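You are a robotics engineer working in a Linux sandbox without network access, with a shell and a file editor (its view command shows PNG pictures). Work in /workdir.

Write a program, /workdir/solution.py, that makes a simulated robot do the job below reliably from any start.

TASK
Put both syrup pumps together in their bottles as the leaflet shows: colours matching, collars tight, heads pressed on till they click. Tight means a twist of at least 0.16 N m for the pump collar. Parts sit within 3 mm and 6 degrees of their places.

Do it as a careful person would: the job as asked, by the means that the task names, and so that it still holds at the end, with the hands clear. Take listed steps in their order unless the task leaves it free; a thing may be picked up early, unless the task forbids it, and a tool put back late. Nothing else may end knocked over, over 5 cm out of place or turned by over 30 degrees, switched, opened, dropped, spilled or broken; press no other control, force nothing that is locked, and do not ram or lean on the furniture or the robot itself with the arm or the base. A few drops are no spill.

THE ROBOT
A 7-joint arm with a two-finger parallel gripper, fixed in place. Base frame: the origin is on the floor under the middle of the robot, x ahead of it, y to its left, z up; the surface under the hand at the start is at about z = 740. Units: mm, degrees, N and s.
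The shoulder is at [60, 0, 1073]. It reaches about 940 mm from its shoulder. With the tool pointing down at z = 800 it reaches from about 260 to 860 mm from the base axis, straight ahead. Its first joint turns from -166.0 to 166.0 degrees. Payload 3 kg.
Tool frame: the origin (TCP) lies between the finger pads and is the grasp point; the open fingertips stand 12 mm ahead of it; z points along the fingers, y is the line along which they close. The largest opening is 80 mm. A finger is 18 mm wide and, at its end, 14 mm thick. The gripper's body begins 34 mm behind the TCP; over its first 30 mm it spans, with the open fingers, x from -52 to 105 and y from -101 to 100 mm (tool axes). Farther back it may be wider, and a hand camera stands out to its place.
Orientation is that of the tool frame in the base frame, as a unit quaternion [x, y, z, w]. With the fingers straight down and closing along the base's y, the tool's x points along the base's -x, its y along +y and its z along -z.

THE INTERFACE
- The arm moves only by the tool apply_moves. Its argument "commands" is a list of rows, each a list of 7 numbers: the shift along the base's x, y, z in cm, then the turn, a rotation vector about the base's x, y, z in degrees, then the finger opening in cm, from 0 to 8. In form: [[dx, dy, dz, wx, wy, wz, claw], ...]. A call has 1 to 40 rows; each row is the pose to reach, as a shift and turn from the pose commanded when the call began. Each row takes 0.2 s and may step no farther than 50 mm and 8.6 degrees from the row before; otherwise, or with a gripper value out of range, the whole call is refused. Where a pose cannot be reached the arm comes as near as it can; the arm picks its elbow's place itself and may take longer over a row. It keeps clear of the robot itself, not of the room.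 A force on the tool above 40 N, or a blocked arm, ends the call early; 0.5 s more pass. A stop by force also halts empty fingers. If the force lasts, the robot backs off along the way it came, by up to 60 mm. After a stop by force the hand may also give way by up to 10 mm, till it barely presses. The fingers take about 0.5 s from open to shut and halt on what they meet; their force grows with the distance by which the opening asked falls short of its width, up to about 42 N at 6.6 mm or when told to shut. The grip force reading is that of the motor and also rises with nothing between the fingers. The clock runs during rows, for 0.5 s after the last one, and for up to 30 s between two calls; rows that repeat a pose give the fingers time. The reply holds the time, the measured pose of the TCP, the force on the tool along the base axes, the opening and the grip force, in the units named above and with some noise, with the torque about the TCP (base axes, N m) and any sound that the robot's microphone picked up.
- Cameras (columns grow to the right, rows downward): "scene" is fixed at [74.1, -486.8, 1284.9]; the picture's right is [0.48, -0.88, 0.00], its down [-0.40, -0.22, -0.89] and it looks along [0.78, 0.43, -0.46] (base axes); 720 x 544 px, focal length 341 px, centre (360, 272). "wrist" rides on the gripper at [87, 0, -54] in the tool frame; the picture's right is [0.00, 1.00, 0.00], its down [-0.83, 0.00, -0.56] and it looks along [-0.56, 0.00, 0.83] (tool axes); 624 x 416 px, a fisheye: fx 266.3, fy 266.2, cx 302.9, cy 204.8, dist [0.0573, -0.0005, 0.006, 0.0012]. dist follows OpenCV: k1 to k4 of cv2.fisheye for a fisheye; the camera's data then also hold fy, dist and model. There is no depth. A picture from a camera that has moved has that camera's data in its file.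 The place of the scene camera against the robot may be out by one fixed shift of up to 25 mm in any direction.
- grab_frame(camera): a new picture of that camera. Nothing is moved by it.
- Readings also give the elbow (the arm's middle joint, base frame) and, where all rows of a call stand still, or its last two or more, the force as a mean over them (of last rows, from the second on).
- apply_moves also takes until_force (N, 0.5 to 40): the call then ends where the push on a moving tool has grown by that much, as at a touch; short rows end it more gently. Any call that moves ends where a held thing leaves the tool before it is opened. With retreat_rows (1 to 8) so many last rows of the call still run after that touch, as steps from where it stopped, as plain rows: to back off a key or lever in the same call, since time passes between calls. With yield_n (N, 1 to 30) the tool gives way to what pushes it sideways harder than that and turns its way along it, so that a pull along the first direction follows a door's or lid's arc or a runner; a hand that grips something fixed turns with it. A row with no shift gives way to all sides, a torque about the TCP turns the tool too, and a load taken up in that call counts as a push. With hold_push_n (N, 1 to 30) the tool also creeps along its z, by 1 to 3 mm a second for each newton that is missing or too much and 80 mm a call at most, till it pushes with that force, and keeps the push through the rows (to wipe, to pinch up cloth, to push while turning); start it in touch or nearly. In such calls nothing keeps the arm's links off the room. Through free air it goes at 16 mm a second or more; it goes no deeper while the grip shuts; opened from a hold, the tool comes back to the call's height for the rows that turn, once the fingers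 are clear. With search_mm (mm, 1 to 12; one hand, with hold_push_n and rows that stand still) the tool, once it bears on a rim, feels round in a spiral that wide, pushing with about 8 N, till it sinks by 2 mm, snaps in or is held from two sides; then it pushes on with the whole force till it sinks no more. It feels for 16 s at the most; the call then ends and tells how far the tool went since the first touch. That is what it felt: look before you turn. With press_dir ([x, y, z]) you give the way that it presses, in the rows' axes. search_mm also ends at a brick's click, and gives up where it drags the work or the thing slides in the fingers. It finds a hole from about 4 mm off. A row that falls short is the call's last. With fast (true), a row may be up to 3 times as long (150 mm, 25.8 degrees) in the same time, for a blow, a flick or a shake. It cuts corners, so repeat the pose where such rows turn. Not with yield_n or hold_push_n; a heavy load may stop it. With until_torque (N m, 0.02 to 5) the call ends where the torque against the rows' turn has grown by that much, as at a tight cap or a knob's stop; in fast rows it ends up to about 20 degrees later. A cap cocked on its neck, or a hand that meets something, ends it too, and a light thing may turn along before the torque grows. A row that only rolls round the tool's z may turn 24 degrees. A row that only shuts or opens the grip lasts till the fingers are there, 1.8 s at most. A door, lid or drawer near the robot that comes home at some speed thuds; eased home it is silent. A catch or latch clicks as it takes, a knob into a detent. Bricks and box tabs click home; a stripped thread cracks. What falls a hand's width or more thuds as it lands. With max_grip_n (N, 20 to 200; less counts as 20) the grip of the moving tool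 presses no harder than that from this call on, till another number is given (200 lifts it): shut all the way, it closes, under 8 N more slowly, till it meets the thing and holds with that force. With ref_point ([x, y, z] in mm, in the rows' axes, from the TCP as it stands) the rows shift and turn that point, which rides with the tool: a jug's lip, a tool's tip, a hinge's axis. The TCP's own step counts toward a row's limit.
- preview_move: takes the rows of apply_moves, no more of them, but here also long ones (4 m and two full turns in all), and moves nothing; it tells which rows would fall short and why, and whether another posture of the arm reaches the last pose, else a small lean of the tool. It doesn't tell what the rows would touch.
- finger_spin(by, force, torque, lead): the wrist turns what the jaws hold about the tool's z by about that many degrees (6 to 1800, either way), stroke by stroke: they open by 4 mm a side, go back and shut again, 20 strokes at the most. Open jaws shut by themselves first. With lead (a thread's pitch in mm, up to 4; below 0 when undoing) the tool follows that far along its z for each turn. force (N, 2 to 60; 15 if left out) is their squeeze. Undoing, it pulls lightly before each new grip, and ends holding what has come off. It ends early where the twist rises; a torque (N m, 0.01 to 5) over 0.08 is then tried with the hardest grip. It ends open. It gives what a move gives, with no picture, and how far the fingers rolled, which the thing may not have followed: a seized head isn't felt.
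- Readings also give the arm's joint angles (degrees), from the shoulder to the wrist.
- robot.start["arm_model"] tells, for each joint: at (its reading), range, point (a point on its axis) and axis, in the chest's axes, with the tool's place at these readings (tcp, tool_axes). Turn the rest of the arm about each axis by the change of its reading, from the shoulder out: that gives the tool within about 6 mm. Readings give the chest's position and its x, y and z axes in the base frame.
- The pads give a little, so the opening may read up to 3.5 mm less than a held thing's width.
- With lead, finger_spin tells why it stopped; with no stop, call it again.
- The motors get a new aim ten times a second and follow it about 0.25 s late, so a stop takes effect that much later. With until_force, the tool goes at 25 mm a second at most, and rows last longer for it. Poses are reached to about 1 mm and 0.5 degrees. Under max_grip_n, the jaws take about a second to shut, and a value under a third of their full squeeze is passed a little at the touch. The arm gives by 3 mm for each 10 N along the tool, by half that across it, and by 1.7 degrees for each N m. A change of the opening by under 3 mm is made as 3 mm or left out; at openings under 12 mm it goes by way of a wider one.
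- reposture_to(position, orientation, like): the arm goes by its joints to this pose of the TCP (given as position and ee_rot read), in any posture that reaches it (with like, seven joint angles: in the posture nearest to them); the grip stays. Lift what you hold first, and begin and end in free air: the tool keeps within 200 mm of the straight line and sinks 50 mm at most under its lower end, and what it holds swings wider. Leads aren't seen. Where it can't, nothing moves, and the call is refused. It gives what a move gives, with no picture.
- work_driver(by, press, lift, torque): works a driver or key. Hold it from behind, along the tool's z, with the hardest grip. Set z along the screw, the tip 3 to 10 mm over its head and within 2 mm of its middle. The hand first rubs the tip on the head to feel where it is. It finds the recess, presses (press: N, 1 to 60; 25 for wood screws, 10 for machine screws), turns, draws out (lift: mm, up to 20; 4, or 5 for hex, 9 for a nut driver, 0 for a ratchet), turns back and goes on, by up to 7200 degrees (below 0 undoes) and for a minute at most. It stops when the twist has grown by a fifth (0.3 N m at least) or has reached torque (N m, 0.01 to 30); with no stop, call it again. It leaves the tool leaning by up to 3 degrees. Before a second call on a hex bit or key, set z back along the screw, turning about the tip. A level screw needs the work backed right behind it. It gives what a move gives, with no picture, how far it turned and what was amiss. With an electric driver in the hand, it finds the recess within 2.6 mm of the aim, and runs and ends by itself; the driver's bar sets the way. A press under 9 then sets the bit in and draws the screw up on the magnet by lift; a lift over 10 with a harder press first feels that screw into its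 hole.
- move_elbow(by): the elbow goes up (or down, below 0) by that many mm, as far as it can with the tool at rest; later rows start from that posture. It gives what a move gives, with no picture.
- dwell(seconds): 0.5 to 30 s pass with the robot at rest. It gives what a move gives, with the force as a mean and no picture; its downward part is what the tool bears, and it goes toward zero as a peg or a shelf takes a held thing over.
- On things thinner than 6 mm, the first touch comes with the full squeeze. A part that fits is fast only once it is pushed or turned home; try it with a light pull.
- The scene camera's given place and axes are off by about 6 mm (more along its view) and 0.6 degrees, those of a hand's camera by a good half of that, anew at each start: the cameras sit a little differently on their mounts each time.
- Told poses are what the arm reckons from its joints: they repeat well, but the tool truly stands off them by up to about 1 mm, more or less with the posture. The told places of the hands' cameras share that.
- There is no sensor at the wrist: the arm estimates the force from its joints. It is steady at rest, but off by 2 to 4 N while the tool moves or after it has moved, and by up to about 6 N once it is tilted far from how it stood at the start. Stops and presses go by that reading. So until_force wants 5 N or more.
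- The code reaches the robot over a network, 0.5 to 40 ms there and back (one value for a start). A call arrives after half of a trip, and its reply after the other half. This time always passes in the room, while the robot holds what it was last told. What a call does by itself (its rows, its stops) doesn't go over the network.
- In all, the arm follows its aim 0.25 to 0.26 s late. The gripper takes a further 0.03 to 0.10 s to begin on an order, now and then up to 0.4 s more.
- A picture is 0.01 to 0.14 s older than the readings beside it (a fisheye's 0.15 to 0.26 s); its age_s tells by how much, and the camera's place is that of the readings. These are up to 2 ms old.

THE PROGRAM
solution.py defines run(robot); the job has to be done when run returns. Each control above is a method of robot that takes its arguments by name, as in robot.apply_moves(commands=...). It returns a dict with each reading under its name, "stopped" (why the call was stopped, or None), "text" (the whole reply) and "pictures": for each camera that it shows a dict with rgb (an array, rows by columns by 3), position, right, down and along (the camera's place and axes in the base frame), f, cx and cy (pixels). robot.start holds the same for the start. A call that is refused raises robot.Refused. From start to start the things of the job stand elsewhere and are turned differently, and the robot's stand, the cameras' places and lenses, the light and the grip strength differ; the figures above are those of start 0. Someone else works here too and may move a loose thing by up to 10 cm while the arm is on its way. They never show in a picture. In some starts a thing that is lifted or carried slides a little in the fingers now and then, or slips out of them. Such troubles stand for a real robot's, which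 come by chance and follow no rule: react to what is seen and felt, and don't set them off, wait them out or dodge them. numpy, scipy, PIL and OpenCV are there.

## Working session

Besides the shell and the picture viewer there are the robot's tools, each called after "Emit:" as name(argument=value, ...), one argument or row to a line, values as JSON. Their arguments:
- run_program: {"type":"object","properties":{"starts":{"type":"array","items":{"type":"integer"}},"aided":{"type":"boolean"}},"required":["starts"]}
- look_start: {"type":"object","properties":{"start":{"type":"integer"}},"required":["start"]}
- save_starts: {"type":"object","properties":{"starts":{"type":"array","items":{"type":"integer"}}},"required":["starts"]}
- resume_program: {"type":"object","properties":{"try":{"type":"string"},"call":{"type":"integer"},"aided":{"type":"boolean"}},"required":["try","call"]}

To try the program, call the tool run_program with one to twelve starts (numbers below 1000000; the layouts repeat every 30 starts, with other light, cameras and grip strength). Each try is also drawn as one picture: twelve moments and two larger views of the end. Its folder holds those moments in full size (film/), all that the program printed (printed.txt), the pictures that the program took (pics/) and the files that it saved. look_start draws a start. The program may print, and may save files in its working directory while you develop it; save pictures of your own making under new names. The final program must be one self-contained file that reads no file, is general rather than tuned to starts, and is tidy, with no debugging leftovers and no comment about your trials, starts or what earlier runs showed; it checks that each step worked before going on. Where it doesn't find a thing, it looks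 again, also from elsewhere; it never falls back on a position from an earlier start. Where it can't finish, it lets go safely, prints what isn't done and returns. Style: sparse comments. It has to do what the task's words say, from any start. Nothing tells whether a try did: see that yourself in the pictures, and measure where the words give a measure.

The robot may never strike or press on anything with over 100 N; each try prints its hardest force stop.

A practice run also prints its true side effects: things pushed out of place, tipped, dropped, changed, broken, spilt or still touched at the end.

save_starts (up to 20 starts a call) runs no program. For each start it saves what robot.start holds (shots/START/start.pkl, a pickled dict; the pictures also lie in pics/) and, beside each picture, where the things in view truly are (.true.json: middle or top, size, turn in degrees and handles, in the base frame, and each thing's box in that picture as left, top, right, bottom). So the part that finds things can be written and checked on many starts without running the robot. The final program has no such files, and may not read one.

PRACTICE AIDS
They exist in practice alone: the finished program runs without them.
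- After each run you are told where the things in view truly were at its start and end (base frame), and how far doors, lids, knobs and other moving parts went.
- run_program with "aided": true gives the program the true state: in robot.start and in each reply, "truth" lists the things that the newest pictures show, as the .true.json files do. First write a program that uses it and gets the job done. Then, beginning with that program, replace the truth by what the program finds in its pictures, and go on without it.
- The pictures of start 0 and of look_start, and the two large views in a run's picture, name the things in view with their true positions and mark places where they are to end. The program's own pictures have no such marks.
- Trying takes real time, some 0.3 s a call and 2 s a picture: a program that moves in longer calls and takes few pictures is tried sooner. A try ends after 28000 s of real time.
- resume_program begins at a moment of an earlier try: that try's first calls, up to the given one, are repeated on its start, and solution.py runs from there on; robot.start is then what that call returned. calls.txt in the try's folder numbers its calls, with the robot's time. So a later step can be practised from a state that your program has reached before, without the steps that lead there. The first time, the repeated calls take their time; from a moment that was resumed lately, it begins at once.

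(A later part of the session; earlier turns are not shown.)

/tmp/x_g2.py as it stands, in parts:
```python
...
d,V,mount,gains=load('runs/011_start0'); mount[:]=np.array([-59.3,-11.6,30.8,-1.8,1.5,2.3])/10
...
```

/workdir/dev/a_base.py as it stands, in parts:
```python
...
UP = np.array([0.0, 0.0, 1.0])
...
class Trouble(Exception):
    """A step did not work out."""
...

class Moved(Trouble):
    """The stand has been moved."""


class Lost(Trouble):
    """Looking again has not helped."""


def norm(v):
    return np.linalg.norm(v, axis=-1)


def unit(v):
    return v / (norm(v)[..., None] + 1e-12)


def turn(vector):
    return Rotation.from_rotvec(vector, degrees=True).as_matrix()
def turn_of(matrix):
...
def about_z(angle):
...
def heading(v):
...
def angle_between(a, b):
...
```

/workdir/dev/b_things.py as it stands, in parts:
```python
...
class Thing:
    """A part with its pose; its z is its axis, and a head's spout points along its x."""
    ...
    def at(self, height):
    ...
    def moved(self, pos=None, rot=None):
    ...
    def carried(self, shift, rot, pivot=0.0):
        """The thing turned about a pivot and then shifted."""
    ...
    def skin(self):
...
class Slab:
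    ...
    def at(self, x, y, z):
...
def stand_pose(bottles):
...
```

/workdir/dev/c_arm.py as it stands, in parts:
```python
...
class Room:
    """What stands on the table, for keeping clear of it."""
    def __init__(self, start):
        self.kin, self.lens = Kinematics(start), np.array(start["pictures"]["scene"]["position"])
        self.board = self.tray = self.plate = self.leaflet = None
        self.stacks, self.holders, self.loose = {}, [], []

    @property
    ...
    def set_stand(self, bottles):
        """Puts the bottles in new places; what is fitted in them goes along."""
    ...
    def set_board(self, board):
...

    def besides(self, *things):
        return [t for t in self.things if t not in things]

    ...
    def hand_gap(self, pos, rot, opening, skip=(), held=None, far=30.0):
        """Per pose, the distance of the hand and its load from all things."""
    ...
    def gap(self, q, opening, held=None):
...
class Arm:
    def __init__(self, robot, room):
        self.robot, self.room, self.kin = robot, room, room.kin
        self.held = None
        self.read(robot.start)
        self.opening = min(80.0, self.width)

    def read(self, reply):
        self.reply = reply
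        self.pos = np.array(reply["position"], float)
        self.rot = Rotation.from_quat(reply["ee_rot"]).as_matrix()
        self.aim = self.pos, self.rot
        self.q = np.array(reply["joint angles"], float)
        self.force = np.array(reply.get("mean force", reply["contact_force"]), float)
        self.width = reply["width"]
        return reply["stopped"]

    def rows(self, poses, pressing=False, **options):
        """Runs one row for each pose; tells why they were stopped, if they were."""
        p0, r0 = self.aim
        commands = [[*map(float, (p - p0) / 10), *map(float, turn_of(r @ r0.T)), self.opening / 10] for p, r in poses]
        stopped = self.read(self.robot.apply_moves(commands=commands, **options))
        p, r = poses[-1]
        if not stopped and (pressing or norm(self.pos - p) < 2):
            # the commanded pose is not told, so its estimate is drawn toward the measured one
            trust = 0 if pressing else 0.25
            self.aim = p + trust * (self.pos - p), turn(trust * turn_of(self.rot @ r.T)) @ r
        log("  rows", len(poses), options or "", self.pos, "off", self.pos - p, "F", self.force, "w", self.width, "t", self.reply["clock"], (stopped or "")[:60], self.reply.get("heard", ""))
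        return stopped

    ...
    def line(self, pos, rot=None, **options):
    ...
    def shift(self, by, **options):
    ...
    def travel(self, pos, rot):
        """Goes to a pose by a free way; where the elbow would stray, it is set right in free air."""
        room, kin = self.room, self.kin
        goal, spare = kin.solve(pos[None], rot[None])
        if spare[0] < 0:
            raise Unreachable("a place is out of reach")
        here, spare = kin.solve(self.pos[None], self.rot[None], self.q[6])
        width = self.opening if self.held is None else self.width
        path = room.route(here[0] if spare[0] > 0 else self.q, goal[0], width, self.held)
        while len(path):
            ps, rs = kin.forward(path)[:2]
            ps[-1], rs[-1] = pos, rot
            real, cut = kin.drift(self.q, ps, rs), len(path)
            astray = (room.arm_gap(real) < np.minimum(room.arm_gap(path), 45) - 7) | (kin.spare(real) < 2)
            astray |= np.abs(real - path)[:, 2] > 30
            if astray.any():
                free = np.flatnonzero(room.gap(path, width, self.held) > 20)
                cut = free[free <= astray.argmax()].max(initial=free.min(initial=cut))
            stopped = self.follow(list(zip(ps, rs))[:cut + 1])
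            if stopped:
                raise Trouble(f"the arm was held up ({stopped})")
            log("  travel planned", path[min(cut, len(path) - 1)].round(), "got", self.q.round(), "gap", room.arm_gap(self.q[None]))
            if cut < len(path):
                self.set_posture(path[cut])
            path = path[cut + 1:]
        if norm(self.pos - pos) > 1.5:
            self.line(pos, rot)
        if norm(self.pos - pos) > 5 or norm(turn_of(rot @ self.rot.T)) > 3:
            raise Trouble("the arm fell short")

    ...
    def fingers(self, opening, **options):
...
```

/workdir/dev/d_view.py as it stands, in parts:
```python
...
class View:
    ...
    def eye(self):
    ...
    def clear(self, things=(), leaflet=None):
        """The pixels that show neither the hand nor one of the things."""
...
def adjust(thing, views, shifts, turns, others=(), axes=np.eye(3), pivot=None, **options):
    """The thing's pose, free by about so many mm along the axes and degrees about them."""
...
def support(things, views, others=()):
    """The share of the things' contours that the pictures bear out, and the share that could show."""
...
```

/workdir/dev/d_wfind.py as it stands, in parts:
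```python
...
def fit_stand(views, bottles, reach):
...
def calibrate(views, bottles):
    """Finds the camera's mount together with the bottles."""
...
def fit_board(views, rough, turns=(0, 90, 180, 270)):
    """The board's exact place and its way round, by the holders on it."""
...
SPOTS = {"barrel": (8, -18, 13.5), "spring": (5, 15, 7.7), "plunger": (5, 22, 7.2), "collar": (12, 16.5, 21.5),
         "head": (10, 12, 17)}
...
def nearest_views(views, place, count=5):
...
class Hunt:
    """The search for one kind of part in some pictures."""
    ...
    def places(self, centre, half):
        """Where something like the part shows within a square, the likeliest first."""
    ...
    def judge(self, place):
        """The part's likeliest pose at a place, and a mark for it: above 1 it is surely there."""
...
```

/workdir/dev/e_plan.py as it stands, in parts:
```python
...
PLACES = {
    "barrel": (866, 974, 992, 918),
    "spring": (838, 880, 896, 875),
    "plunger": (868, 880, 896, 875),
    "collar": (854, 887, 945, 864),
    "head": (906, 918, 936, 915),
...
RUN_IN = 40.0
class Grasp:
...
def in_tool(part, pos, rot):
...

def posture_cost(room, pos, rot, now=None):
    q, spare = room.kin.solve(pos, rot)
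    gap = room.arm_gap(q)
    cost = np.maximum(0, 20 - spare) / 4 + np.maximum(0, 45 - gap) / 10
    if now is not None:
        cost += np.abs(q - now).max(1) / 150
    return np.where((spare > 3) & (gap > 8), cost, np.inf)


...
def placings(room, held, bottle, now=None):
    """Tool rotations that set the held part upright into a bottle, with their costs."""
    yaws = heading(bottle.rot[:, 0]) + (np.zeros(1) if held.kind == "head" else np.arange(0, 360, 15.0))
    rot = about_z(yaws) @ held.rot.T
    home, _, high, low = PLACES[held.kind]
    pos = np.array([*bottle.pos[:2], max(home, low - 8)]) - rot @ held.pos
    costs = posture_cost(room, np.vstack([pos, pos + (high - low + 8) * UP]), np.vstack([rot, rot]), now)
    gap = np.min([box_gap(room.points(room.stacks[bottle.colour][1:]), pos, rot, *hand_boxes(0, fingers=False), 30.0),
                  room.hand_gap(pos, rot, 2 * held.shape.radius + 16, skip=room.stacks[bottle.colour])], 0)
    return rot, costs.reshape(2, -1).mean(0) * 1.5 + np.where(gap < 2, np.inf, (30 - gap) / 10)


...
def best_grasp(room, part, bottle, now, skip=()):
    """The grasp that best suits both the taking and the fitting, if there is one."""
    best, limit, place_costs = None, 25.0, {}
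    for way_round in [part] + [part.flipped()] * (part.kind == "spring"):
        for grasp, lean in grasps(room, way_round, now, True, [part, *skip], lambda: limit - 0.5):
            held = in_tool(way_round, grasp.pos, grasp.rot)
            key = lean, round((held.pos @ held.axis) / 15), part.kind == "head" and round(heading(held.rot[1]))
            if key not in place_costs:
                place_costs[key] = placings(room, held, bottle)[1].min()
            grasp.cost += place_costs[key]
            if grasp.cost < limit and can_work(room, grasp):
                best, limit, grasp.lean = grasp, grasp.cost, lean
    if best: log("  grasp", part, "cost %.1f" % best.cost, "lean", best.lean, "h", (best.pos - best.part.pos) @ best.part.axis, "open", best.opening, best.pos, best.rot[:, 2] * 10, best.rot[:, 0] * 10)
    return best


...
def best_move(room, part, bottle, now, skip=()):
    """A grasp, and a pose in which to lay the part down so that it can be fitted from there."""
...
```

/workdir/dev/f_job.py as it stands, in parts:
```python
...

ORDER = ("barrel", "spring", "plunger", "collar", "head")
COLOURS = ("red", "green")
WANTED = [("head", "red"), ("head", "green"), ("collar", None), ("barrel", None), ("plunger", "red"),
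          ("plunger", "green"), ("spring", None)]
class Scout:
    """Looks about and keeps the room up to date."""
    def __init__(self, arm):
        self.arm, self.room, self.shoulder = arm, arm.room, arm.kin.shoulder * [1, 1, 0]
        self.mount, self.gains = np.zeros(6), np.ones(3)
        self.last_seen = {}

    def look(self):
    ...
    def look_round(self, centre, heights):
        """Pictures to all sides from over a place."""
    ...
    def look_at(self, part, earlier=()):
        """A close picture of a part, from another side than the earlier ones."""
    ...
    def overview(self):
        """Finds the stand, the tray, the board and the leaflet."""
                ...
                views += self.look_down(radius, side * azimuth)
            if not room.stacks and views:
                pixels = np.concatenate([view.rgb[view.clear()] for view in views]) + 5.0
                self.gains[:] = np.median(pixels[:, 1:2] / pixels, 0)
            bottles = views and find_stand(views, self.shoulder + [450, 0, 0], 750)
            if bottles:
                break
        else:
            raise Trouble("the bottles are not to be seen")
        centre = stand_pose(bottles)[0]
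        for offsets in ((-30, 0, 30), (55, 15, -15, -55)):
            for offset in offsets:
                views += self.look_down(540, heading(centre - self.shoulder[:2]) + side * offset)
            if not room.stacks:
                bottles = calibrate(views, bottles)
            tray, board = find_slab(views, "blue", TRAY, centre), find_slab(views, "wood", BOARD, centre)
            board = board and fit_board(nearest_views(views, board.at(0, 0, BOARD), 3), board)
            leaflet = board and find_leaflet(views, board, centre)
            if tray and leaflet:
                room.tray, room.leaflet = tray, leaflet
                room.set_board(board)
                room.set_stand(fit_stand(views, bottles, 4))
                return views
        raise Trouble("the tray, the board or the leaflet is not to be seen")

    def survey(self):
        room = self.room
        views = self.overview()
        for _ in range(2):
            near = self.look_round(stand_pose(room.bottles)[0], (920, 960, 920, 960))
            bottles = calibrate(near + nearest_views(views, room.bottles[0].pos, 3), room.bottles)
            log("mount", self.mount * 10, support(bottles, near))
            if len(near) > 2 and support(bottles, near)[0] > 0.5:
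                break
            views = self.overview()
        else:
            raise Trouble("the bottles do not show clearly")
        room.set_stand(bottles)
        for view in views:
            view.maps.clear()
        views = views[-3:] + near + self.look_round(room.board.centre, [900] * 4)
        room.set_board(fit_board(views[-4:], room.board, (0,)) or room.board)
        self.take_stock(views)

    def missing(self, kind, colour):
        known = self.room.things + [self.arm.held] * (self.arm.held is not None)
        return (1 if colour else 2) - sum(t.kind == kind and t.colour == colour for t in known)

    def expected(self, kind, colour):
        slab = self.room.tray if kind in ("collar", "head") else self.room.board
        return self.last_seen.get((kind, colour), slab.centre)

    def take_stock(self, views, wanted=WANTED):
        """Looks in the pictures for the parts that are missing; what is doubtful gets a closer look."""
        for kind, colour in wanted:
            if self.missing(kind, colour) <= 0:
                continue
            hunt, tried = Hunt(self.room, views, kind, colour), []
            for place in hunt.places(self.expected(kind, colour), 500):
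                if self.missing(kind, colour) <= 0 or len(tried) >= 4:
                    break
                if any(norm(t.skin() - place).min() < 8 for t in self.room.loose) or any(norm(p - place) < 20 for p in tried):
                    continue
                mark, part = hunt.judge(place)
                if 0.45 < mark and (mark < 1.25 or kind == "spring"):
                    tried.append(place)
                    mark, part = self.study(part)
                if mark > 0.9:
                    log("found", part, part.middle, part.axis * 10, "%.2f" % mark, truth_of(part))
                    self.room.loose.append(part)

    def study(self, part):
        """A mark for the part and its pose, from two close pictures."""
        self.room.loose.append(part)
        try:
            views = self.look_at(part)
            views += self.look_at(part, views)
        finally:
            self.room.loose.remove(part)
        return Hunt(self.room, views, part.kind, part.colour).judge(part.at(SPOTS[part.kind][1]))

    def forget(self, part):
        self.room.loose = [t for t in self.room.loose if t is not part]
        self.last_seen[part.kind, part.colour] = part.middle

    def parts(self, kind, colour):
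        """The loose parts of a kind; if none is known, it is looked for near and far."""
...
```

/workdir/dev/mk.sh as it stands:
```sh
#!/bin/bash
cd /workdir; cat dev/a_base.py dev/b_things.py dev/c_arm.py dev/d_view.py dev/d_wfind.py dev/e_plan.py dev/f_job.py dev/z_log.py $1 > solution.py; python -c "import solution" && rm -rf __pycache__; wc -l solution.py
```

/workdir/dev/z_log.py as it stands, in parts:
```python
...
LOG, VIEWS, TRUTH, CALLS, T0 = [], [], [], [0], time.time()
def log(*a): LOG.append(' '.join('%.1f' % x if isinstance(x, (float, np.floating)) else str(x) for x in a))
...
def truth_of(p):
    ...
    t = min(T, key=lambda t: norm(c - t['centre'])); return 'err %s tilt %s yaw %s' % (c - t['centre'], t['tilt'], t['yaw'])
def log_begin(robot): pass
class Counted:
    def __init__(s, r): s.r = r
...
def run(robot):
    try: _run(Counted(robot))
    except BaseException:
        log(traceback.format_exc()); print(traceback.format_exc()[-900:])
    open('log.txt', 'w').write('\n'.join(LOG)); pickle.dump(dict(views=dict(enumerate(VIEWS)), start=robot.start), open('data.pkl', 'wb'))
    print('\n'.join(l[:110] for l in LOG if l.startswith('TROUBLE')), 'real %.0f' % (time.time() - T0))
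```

```bash
cd /workdir && python - <<'EOF'
p='dev/a_base.py'; s=open(p).read()
s=s.replace('''class Moved(Trouble):
    """The stand has been moved."""
''','''class Moved(Trouble):
    """The large things are not where they were seen."""


class Dropped(Trouble):
    """A part has left the fingers."""
''')
open(p,'w').write(s)
p='dev/c_arm.py'; s=open(p).read()
s=s.replace('''        self.held = None
        self.read(robot.start)''','''        self.held = self.grip = None
        self.read(robot.start)''')
s=s.replace('''        self.width = reply["width"]
        return reply["stopped"]
''','''        self.width = reply["width"]
        if self.held is not None and self.width < min(self.grip - 3, 5):
            part, self.held = self.held.carried(self.pos, self.rot), None
            log("DROP", reply["stopped"], self.pos, self.width)
            self.room.last_seen[part.kind, part.colour] = part.middle
            raise Dropped(f"the {part} slipped out")
        return reply["stopped"]
''')
s=s.replace("        self.stacks, self.holders, self.loose = {}, [], []\n","        self.stacks, self.holders, self.loose, self.last_seen = {}, [], [], {}\n")
s=s.replace('''    def besides(self, *things):''','''    def forget(self, part):
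        self.loose = [t for t in self.loose if t is not part]
        self.last_seen[part.kind, part.colour] = part.middle

    def besides(self, *things):''')
s=s.replace('''                raise Trouble(f"the arm was held up ({stopped})")''','''                self.rows([self.aim] * 2)
                raise Moved(f"the arm was held up ({stopped})")''')
s=s.replace('''(stopped or "")[:60], self.reply.get("heard", ""))''','''(stopped or "")[:90], self.reply.get("heard", ""))''')
open(p,'w').write(s)
p='dev/e_plan.py'; s=open(p).read()
s=s.replace('''    if best: log("  grasp"''','''    if best:
        part.pos, part.rot, best.part = best.part.pos, best.part.rot, part
    if best: log("  grasp"''')
s=s.replace('''room.hand_gap(pos, rot, 2 * held.shape.radius + 16, skip''','''room.hand_gap(pos, rot, wide_open(held), skip''')
s=s.replace('''def posture_cost(''','''def wide_open(part):
    return 2 * part.shape.radius + 16


def posture_cost(''')
open(p,'w').write(s)

p='dev/f_job.py'; s=open(p).read()
s=s.replace("        self.last_seen = {}\n","")
old=s[s.index('    def survey(self):'):s.index('    def missing(')]
new='''    def survey(self):
        room, first = self.room, not self.room.stacks
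        room.loose = []
        for _ in range(2):
            views = self.overview()
            near = self.look_round(stand_pose(room.bottles)[0], (920, 960, 920, 960))
            both = near + nearest_views(views, room.bottles[0].pos, 3)
            bottles = calibrate(both, room.bottles) if first else fit_stand(both, room.bottles, 3)
            log("mount", self.mount * 10, support(bottles, near))
            if len(near) > 2 and support(bottles, near)[0] > (0.5 if first else 0.3):
                break
        else:
            raise Lost("the bottles do not show clearly")
        room.set_stand(bottles)
        for view in views:
            view.maps.clear()
        views = views[-3:] + near + self.look_round(room.board.centre, [900] * 4)
        room.set_board(fit_board(views[-4:], room.board, (0,)) or room.board)
        self.take_stock(views)
        log_room(self)

'''
s=s.replace(old,new)
s=s.replace('raise Trouble("the bottles are not to be seen")','raise Lost("the bottles are not to be seen")').replace('raise Trouble("the tray, the board','raise Lost("the tray, the board')
old=s[s.index('    def missing('):]
new='''    def missing(self, kind, colour):
        return (1 if colour else 2) - sum(t.kind == kind and t.colour == colour for t in self.room.things)

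    def expected(self, kind, colour):
        slab = self.room.tray if kind in ("collar", "head") else self.room.board
        return self.room.last_seen.get((kind, colour), slab.centre)

    def take_stock(self, views, wanted=WANTED, centre=None, half=320):
        """Looks in the pictures for the parts that are missing; what is doubtful gets a closer look."""
        for kind, colour in wanted:
            if self.missing(kind, colour) <= 0:
                continue
            hunt, tried = Hunt(self.room, views, kind, colour), []
            for place in hunt.places(self.expected(kind, colour) if centre is None else centre, half):
                if self.missing(kind, colour) <= 0 or len(tried) >= 3:
                    break
                if any(norm(t.skin() - place).min() < 8 for t in self.room.loose) or any(norm(p - place) < 20 for p in tried):
                    continue
                mark, part = hunt.judge(place)
                if 0.6 < mark < 1.35:
                    tried.append(place)
                    mark, part = self.study(part)
                self.note(mark, part)

    def note(self, mark, part):
        if mark > 1.0:
            log("found", part, part.middle, part.axis * 10, "%.2f" % mark, truth_of(part))
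            self.room.loose.append(part)

    def study(self, part):
        """A mark for the part and its pose, from two close pictures."""
        self.room.loose.append(part)
        try:
            views = self.look_at(part)
            views += self.look_at(part, views)
        finally:
            self.room.loose.remove(part)
        return Hunt(self.room, views, part.kind, part.colour).judge(part.at(SPOTS[part.kind][1]))

    def parts(self, kind, colour):
        """The loose parts of a kind; if none is known, it is looked for near and far."""
        room = self.room
        around = [self.expected(kind, colour), None, room.board.centre, room.tray.centre, room.plate.centre]
        around += [room.board.at(x, y, 0.0) for x in (-160, 160) for y in (-160, 160)]
        for centre in around:
            found = [t for t in room.loose if t.kind == kind and t.colour == colour]
            if found:
                return found
            if centre is None:
                self.take_stock(self.overview(), [(kind, colour)], half=700)
            else:
                self.take_stock(self.look_round(centre, [910] * 4), [(kind, colour)], centre)
        raise Lost(f"the {Thing(kind, UP, None, colour)} is not to be found")


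class Job:
    def __init__(self, robot):
        self.room = Room(robot.start)
        self.robot, self.arm = robot, Arm(robot, self.room)
        self.scout = Scout(self.arm)
        self.source = None

    def choose(self, kind, colour):
        """The best grasp on a part for this bottle; a part that lies badly is first laid elsewhere."""
        room, bottle = self.room, self.room.stacks[colour][0]
        for _ in range(3):
            parts = self.scout.parts(kind, colour if kind in ("plunger", "head") else None)
            for skip in ((), list(room.loose)):
                options = list(filter(None, (best_grasp(room, part, bottle, self.arm.q, skip) for part in parts)))
                if options:
                    return min(options, key=lambda grasp: grasp.cost)
                move = next(filter(None, (best_move(room, part, bottle, self.arm.q, skip) for part in parts)), None)
                if move:
                    log("  MOVE", move[0].pos, move[0].width, move[1].pos)
                    self.take(move[0])
                    self.lift()
                    self.lay_down(move[1])
                    break
            else:
                break
        for part in parts:
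            room.forget(part)
        raise Trouble(f"there is no way to take the {kind}")

    def take(self, grasp):
        """Closes the fingers on a part, after a last look at it."""
        arm, room, part = self.arm, self.room, grasp.part
        arm.opening = grasp.opening
        arm.travel(grasp.pos - RUN_IN * grasp.rot[:, 2], grasp.rot)
        view, others = self.scout.look(), room.besides(part)
        spin = 4 * (part.kind == "head" or abs(part.axis[2]) < 0.7)
        seen = adjust(part, [view], (2.5, 2.5, 0.3), (0.3, 0.3, spin), others, reaches=(5, 3, 2, 1.5, 1))
        share, shown = support([seen], [view], others)
        log("  before grasp", seen.middle - part.middle, turn_of(seen.rot @ part.rot.T), "%.2f %.2f" % (share, shown), truth_of(seen))
        if (shown > 0.25 and share < 0.3) or norm(seen.middle - part.middle) > 5:
            room.forget(part)
            raise Trouble(f"the {part} is no longer where it was")
        swing, height = about_z(turn_of(seen.rot @ part.rot.T)[2]), (grasp.pos - part.pos) @ part.axis
        pos, rot = grasp.pos + (seen.at(height) - part.at(height)) * [1, 1, 0], swing @ grasp.rot
        room.forget(part)
        arm.line(pos - 32 * rot[:, 2], rot)
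        if arm.line(pos, rot, step=3, until_force=9) and norm(arm.pos - pos) > 2.5:
            raise Trouble(f"the fingers met something beside the {part}")
        held = in_tool(seen, arm.pos, arm.rot)
        arm.fingers(0)
        log("  held", held.pos, held.axis * 10, arm.width)
        if abs(arm.width + 1.2 - grasp.width) > 2:
            raise Trouble(f"the fingers missed the {part}")
        # the fingers centre the part and square it
        axis = unit(held.axis * [1, 0, 1])
        held = held.carried(0, turn(np.degrees(np.cross(held.axis, axis))), held.at(height))
        arm.held, arm.grip = held.moved(held.pos * [1, 0, 1]), arm.width
        self.source = Grasp(seen, pos, rot, grasp.width, grasp.opening)

    def lift(self):
        if self.arm.shift(70 * UP, step=25):
            self.arm.rows([self.arm.aim] * 2)
            raise Trouble(f"the {self.arm.held} did not come up freely")

    def let_go(self, opening):
        arm = self.arm
        if arm.reply["stopped"] and arm.force[2] > 4:
            arm.shift(0.6 * UP)
        arm.held = None
        arm.fingers(opening)
        arm.shift(-RUN_IN * arm.rot[:, 2], step=20)

    def lay_down(self, end):
        """Puts the part in the fingers on the table and looks how it has come to rest."""
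        arm = self.arm
        arm.travel(end.pos + 45 * UP, end.rot)
        arm.line(end.pos + 14 * UP, step=5, until_force=8)
        arm.line(end.pos, step=2, until_force=7)
        self.let_go(end.opening)
        self.room.forget(end.part)
        self.scout.note(*self.scout.study(end.part))

    def see_held(self, view, doubt):
        """Measures how the part sits in the fingers; it may have slid."""
        part = self.arm.held.carried(view.pos, view.rot)

        def measure(guess, slack):
            seen = adjust(guess, [view], (slack, 0.2, slack), (0.3, slack, 0.3 + 4 * (part.kind == "head")),
                          axes=view.rot, pivot=view.pos, reaches=(5, 3, 2, 1.5, 1))
            return support([seen], [view])[0], seen

        share, seen = measure(part, 1.0)
        log("  in hand", (seen.pos - part.pos) @ view.rot, turn_of(view.rot.T @ seen.rot @ part.rot.T @ view.rot), "%.2f" % share, truth_of(seen))
        if doubt or share < 0.5 or norm(seen.middle - part.middle) > 1.5:
            for x, z, lean in itertools.product((0, -5, 5), (0, 6, 12, -6), (0, -10, 10)):
                found = measure(part.carried(view.rot @ [x, 0, z], turn(lean * view.rot[:, 1]), view.pos), 4.0)
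                if found[0] > share + 0.04:
                    share, seen = found
            log("  SLID?", (seen.pos - part.pos) @ view.rot, turn_of(view.rot.T @ seen.rot @ part.rot.T @ view.rot), "%.2f" % share, truth_of(seen))
        self.arm.held = in_tool(seen, view.pos, view.rot)
        return seen

    def see_stack(self, view, colour, held):
        """Measures where the bottle stands, close up."""
        room, stack = self.room, self.room.stacks[colour]
        shown = [t for t in stack if t.kind in ("bottle", "barrel", "collar")]
        others = [t for t in room.besides(*shown) if t.kind != "spring"] + [held]
        seen = fit([view], lambda x: [t.carried([*x, 0], np.eye(3)) for t in shown], (1.5, 1.5), others, (4, 2.5, 1.5, 1))
        share, visible = support(seen, [view], others)
        log("  stack", seen[0].pos - stack[0].pos, "%.2f %.2f" % (share, visible))
        if visible > 0.15 and share < 0.3:
            raise Moved("the bottles are no longer where they were")
        return seen[0].pos if visible > 0.15 else stack[0].pos

    def tool_for(self, spot, height, bottle):
        """The tool pose that holds the part upright over a spot, a head with its spout the right way."""
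        held, rot = self.arm.held, self.arm.aim[1]
        rot = turn(np.degrees(np.cross(rot @ held.axis, UP))) @ rot
        if held.kind == "head":
            rot = about_z(heading(bottle.rot[:, 0]) - heading(rot @ held.rot[:, 0])) @ rot
        return np.array([*spot[:2], height]) - rot @ held.pos, rot

    def held_height(self):
        return (self.arm.pos + self.arm.rot @ self.arm.held.pos)[2]

    def lower(self, spot, bottle):
        """Lowers the part into its place by feel; tells whether it went in."""
        arm, (home, catch, _, low) = self.arm, PLACES[self.arm.held.kind]
        heights = np.arange(home - 1.0, low)
        pos, rot = self.tool_for(spot, 0, bottle)
        gaps = self.room.hand_gap(pos + np.outer(heights, UP), np.tile(rot, (len(heights), 1, 1)), wide_open(arm.held))
        deepest = min(low - 2, heights[gaps < 2.5].max(initial=home - 2) + 1)
        arm.line(pos + self.held_height() * UP, rot)
        for height, step in ((925 if arm.held.kind == "barrel" else catch + 5, 5), (deepest, 2)):
            if height < self.held_height() and arm.line(pos + height * UP, rot, step=step, until_force=7):
                break
        log("  lowered to", self.held_height(), arm.force, arm.width)
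        if self.held_height() >= low:
            arm.rows([arm.aim] * 5, hold_push_n=8, search_mm=5, press_dir=[0, 0, -1])
            log("  SEARCH", self.held_height(), arm.pos - pos, arm.reply["text"][-250:])
        return self.held_height() < low

    def insert(self, colour):
        """Brings the part in the fingers to where it may be let go, screwed or pressed."""
        arm, bottle, high = self.arm, self.room.stacks[colour][0], PLACES[self.arm.held.kind][2]
        rots, costs = placings(self.room, arm.held, bottle, arm.q)
        if not np.isfinite(costs.min()):
            raise Trouble(f"the {arm.held} cannot be brought over the bottle")
        rot = rots[costs.argmin()]
        arm.travel(np.array([*bottle.pos[:2], high]) - rot @ arm.held.pos, rot)
        for attempt in range(3):
            view = self.scout.look()
            spot = self.see_stack(view, colour, self.see_held(view, attempt > 0))
            if self.held_height() < high - 4:
                arm.shift((high - self.held_height()) * UP)
            if self.lower(spot, bottle):
                return
            arm.shift((high - self.held_height()) * UP, step=10)
        raise Trouble(f"the {arm.held} does not go in")

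    def spin(self, by, **options):
        arm = self.arm
        stopped = arm.read(self.robot.finger_spin(by=by, force=20, lead=3 * float(np.sign(by)), **options))
        arm.opening = arm.width
        log("  spin", stopped, arm.pos, arm.width, arm.reply["clock"], arm.reply["text"][-200:])
        return "torque asked" in (stopped or "")

    def press(self):
        arm, clicked = self.arm, False
        for _ in range(10):
            arm.rows([(arm.aim[0] - 1.5 * k * UP, arm.aim[1]) for k in (1, 2, 2)], pressing=True)
            clicked = "snap" in arm.reply["text"] or "click" in arm.reply["text"]
            if clicked or arm.force[2] > 30 or arm.reply["stopped"]:
                break
        log("  pressed", self.held_height(), arm.force, clicked)
        arm.rows([(arm.pos + 0.3 * UP, arm.aim[1])] * 2)
        return clicked

    def seat(self):
        """Screws or presses the part if it needs that, and lets go; tells whether it is fast."""
        arm, part, fast = self.arm, self.arm.held, True
        if part.kind == "collar":
            fast = angle_between(arm.rot[:, 2], -UP) < 2.5 and norm(part.pos[:2]) < 2.5 and \\
                any(self.spin(360, torque=TWIST) for _ in range(5))
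        if part.kind == "head":
            fast = self.press()
        self.let_go(wide_open(part))
        return fast

    def inspect(self, home):
        """Where a part sits on its bottle, if it is to be seen there."""
        view, others = self.scout.look(), [t for t in self.room.things if t.kind != "spring"]
        turns = {"plunger": (3, 3, 0), "head": (1, 1, 6)}.get(home.kind, (0.5, 0.5, 0))
        best = (0.35, None)
        for rise in (0, 6, 12, 19, 26, 34, 42):
            seen = adjust(home.carried(rise * UP, np.eye(3)), [view], (0.5, 0.5, 3), turns, others, pivot=home.pos)
            share, visible = support([seen], [view], others)
            log("  inspect", home, seen.pos - home.pos, turn_of(seen.rot @ home.rot.T), "%.2f %.2f" % (share, visible), truth_of(seen) if not rise else "")
            best = max(best, (share, seen), key=lambda f: f[0])
            if share > 0.6:
                break
        return best[1]

    def fit(self, kind, colour):
        arm, room = self.arm, self.room
        self.take(self.choose(kind, colour))
        bottle = room.stacks[colour][0]
        home = Thing(kind, [*bottle.pos[:2], PLACES[kind][0]], bottle.rot, arm.held.colour)
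        self.lift()
        try:
            self.insert(colour)
            fast = self.seat()
        except Dropped:
            if norm((arm.pos - bottle.pos)[:2]) > 50:
                raise
            fast = False
            self.let_go(wide_open(home))
        for _ in range(4):
            seen = self.inspect(home)
            if seen is None and kind == "spring" and fast:
                seen = home
            if seen is None:
                room.forget(home)
                raise Trouble(f"the {home} is not on its bottle")
            askew = kind == "head" and abs(turn_of(seen.rot @ home.rot.T)[2]) > 4
            if abs(seen.pos - home.pos)[2] < 2.2 and not askew and (fast or kind not in ("collar", "head")):
                room.stacks[colour].append(home)
                return
            log("  MEND")
            fast = self.mend(seen, bottle, fast)
        raise Lost(f"the {home} does not sit right")

    def mend(self, part, bottle, tight):
        """Takes a part that does not sit right once more and seats it again."""
        grasp = best_grasp(self.room, part, bottle, self.arm.q)
        if grasp is None:
            raise Lost(f"the {part} cannot be set right")
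        self.room.loose.append(part)
        self.take(grasp)
        if part.kind == "collar" and tight:
            self.spin(-500)
        elif part.kind != "collar":
            self.lower(bottle.pos, bottle)
        return self.seat()

    def recover(self):
        """Frees the hand: a part that it still holds goes back to where it came from."""
        arm = self.arm
        with contextlib.suppress(Dropped):
            if arm.held is not None:
                self.lay_down(self.source)
                return
        arm.fingers(min(80, max(arm.width, arm.opening) + 8))
        arm.shift(-RUN_IN * arm.rot[:, 2] if self.room.gap(arm.q[None], arm.opening)[0] < 15 else 5 * UP, step=15)

    def work(self):
        self.arm.line([*self.arm.pos[:2], max(self.arm.pos[2], 1130)])
        self.scout.survey()
        for kind, colour in STEPS:
            for _ in range(6):
                log("##", kind, colour, self.arm.reply["clock"], "call", CALLS[0])
                try:
                    self.fit(kind, colour)
                    break
                except Lost:
                    raise
                except Trouble as trouble:
                    log("TROUBLE", trouble)
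                    self.recover()
                    if isinstance(trouble, Moved):
                        self.scout.survey()
            else:
                raise Lost(f"the {kind} for the {colour} bottle could not be fitted")


def run(robot):
    job = Job(robot)
    try:
        job.work()
    except (Trouble, robot.Refused) as trouble:
        fitted = {(t.kind, colour) for colour, stack in job.room.stacks.items() for t in stack}
        left = ", ".join(f"{kind} ({colour} bottle)" for kind, colour in STEPS if (kind, colour) not in fitted)
        print(f"Stopped because {trouble}. Not done: {left}.")
        with contextlib.suppress(Trouble, robot.Refused):
            job.recover()
    with contextlib.suppress(Trouble, robot.Refused):
        job.arm.shift(50 * UP)


'''
s=s.replace(old,new)
s=s.replace('''ORDER = ("barrel", "spring", "plunger", "collar", "head")
COLOURS = ("red", "green")
''','''STEPS = list(itertools.product(("barrel", "spring", "plunger", "collar", "head"), ("red", "green")))
TWIST = 0.25
''')
open(p,'w').write(s)
p='dev/z_log.py'; s=open(p).read()
s=s.replace("def log_begin(robot): pass\n","""ROOMS = []
def log_room(scout):
    r = scout.room; sl = lambda s: (s.centre, s.yaw, s.half * 2, s.top)
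    ROOMS.append(dict(mount=scout.mount.copy(), gains=scout.gains.copy(), stand=stand_pose(r.bottles), board=sl(r.board), tray=sl(r.tray), leaflet=sl(r.leaflet), loose=[(t.kind, t.pos, t.rot, t.colour) for t in r.loose]))
""")
s=s.replace("start=robot.start)","start=robot.start, rooms=ROOMS)")
s=s.replace("if l.startswith('TROUBLE')","if any(k in l[:12] for k in ('TROUBLE', 'DROP', 'MEND', 'MOVE', 'SEARCH', 'SLID'))")
open(p,'w').write(s)
EOF
dev/mk.sh
```

```text
1668 solution.py
```

Emit:
run_program(
  starts=[0,7],
  aided=true,
)

```text
start 0: the program ran to its end; ended at 533 s after 236 calls; force stops 0; side effects: none; picture: runs/012_start0/film.png
truly, at the start (base frame, mm): syrup stand middle [650.0, 58.0, 803.0], turned -21.0 degrees; pump barrel middle [549.0, -368.0, 761.0], turned 116.0 degrees; pump spring middle [632.0, -247.0, 764.0], turned -24.0 degrees; red plunger middle [687.0, -160.0, 774.0], turned 178.0 degrees; pump barrel middle [581.0, -288.0, 761.0], turned -145.0 degrees; pump spring middle [522.0, -228.0, 764.0], turned 158.0 degrees; green plunger middle [766.0, -262.0, 774.0], turned -46.0 degrees; pump collar middle [670.0, 280.0, 760.0], turned 90.0 degrees; red pump head middle [555.0, 380.0, 756.0], turned 90.0 degrees; pump collar middle [670.0, 380.0, 760.0], turned 90.0 degrees; green pump head middle [555.0, 280.0, 756.0], turned 90.0 degrees; syrup pump leaflet middle [342.0, 27.0, 873.0], turned 89.0 degrees; pump tray middle [610.0, 330.0, 746.0], turned 90.0 degrees
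truly, at the end (base frame, mm): syrup stand middle [650.0, 58.0, 803.0], turned -21.0 degrees; red plunger middle [687.0, -160.0, 774.0], turned 178.0 degrees; pump barrel middle [593.0, 80.0, 819.0], turned -176.0 degrees; pump spring middle [522.0, -228.0, 764.0], turned 158.0 degrees; green plunger middle [766.0, -262.0, 774.0], turned -46.0 degrees; pump collar middle [670.0, 280.0, 760.0], turned 90.0 degrees; red pump head middle [555.0, 380.0, 756.0], turned 90.0 degrees; pump collar middle [670.0, 380.0, 760.0], turned 90.0 degrees; green pump head middle [555.0, 280.0, 756.0], turned 90.0 degrees; drying board middle [623.0, -261.0, 782.0], turned 89.0 degrees; syrup pump leaflet middle [342.0, 27.0, 873.0], turned 89.0 degrees
Stopped because the spring for the green bottle could not be fitted. Not done: spring (green bottle), plunger (red bottle), plunger (green bottle), collar (red bottle), collar (green bottle), head (red bottle), head (green bottle).
  MOVE [ 593.  -305.5  766.1] 7.0 [ 392.4 -304.5  757.4]
TROUBLE no free way for the arm
  MOVE [ 593.  -305.5  766.1] 7.0 [ 392.4 -304.5  757.4]
TROUBLE no free way for the arm
  MOVE [ 594.1 -303.9  766. ] 7.0 [ 372.2 -295.3  757.3]
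  MOVE [ 355.8 -305.8  757.2] 7.0 [ 413.4 -344.4  757.5]
TROUBLE there is no way to take the spring
TROUBLE there is no way to take the spring
TROUBLE there is no way to take the spring
TROUBLE there is no way to take the spring
TROUBLE there is no way to take the spring
TROUBLE there is no way to take the spring real 754

start 7: the program ran to its end; ended at 280 s after 132 calls; force stops 0; side effects: none; picture: runs/012_start7/film.png
truly, at the start (base frame, mm): syrup stand middle [562.0, 42.0, 803.0], turned -72.0 degrees; pump barrel middle [662.0, -245.0, 760.0], turned -63.0 degrees; pump spring middle [463.0, -239.0, 764.0], turned -31.0 degrees; red plunger middle [769.0, -171.0, 765.0], turned 38.0 degrees; pump barrel middle [536.0, -388.0, 761.0], turned -38.0 degrees; pump spring middle [620.0, -348.0, 764.0], turned 79.0 degrees; green plunger middle [763.0, -101.0, 765.0], turned -168.0 degrees; pump collar middle [670.0, 280.0, 760.0], turned 90.0 degrees; red pump head middle [555.0, 380.0, 756.0], turned 90.0 degrees; pump collar middle [670.0, 380.0, 760.0], turned 90.0 degrees; green pump head middle [555.0, 280.0, 756.0], turned 90.0 degrees; drying board middle [610.0, -250.0, 782.0], turned 90.0 degrees; syrup pump leaflet middle [334.0, 71.0, 873.0], turned 90.0 degrees
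truly, at the end (base frame, mm): syrup stand middle [562.0, 42.0, 803.0], turned -72.0 degrees; pump barrel middle [543.0, 101.0, 819.0], turned -98.0 degrees; pump spring middle [582.0, -16.0, 853.0], turned -13.0 degrees; red plunger middle [769.0, -171.0, 765.0], turned 38.0 degrees; pump barrel middle [581.0, -17.0, 819.0], turned -165.0 degrees; pump spring middle [549.0, 104.0, 887.0], turned 109.0 degrees; green plunger middle [763.0, -101.0, 765.0], turned -168.0 degrees; pump collar middle [670.0, 280.0, 760.0], turned 90.0 degrees; red pump head middle [555.0, 380.0, 756.0], turned 90.0 degrees; pump collar middle [670.0, 380.0, 760.0], turned 90.0 degrees; green pump head middle [555.0, 280.0, 756.0], turned 90.0 degrees; syrup pump leaflet middle [334.0, 71.0, 873.0], turned 90.0 degrees; drying board middle [610.0, -250.0, 782.0], turned 90.0 degrees; pump tray middle [610.0, 330.0, 746.0], turned 90.0 degrees
Stopped because the spring cannot be set right. Not done: spring (green bottle), plunger (red bottle), plunger (green bottle), collar (red bottle), collar (green bottle), head (red bottle), head (green bottle).
TROUBLE the barrel is no longer where it was
  SLID? [ 6.2  0.  13.6] [-0.   2.9  0. ] 0.47 err [  5.    1.6 -14.8] tilt 0 yaw 126.0
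  SLID? [ 0.4 -0.   0.5] [ 0.   0.1 -0. ] 0.41 err [-1.7 -0.5 -0.4] tilt 0 yaw -13.0
  MEND real 391
```

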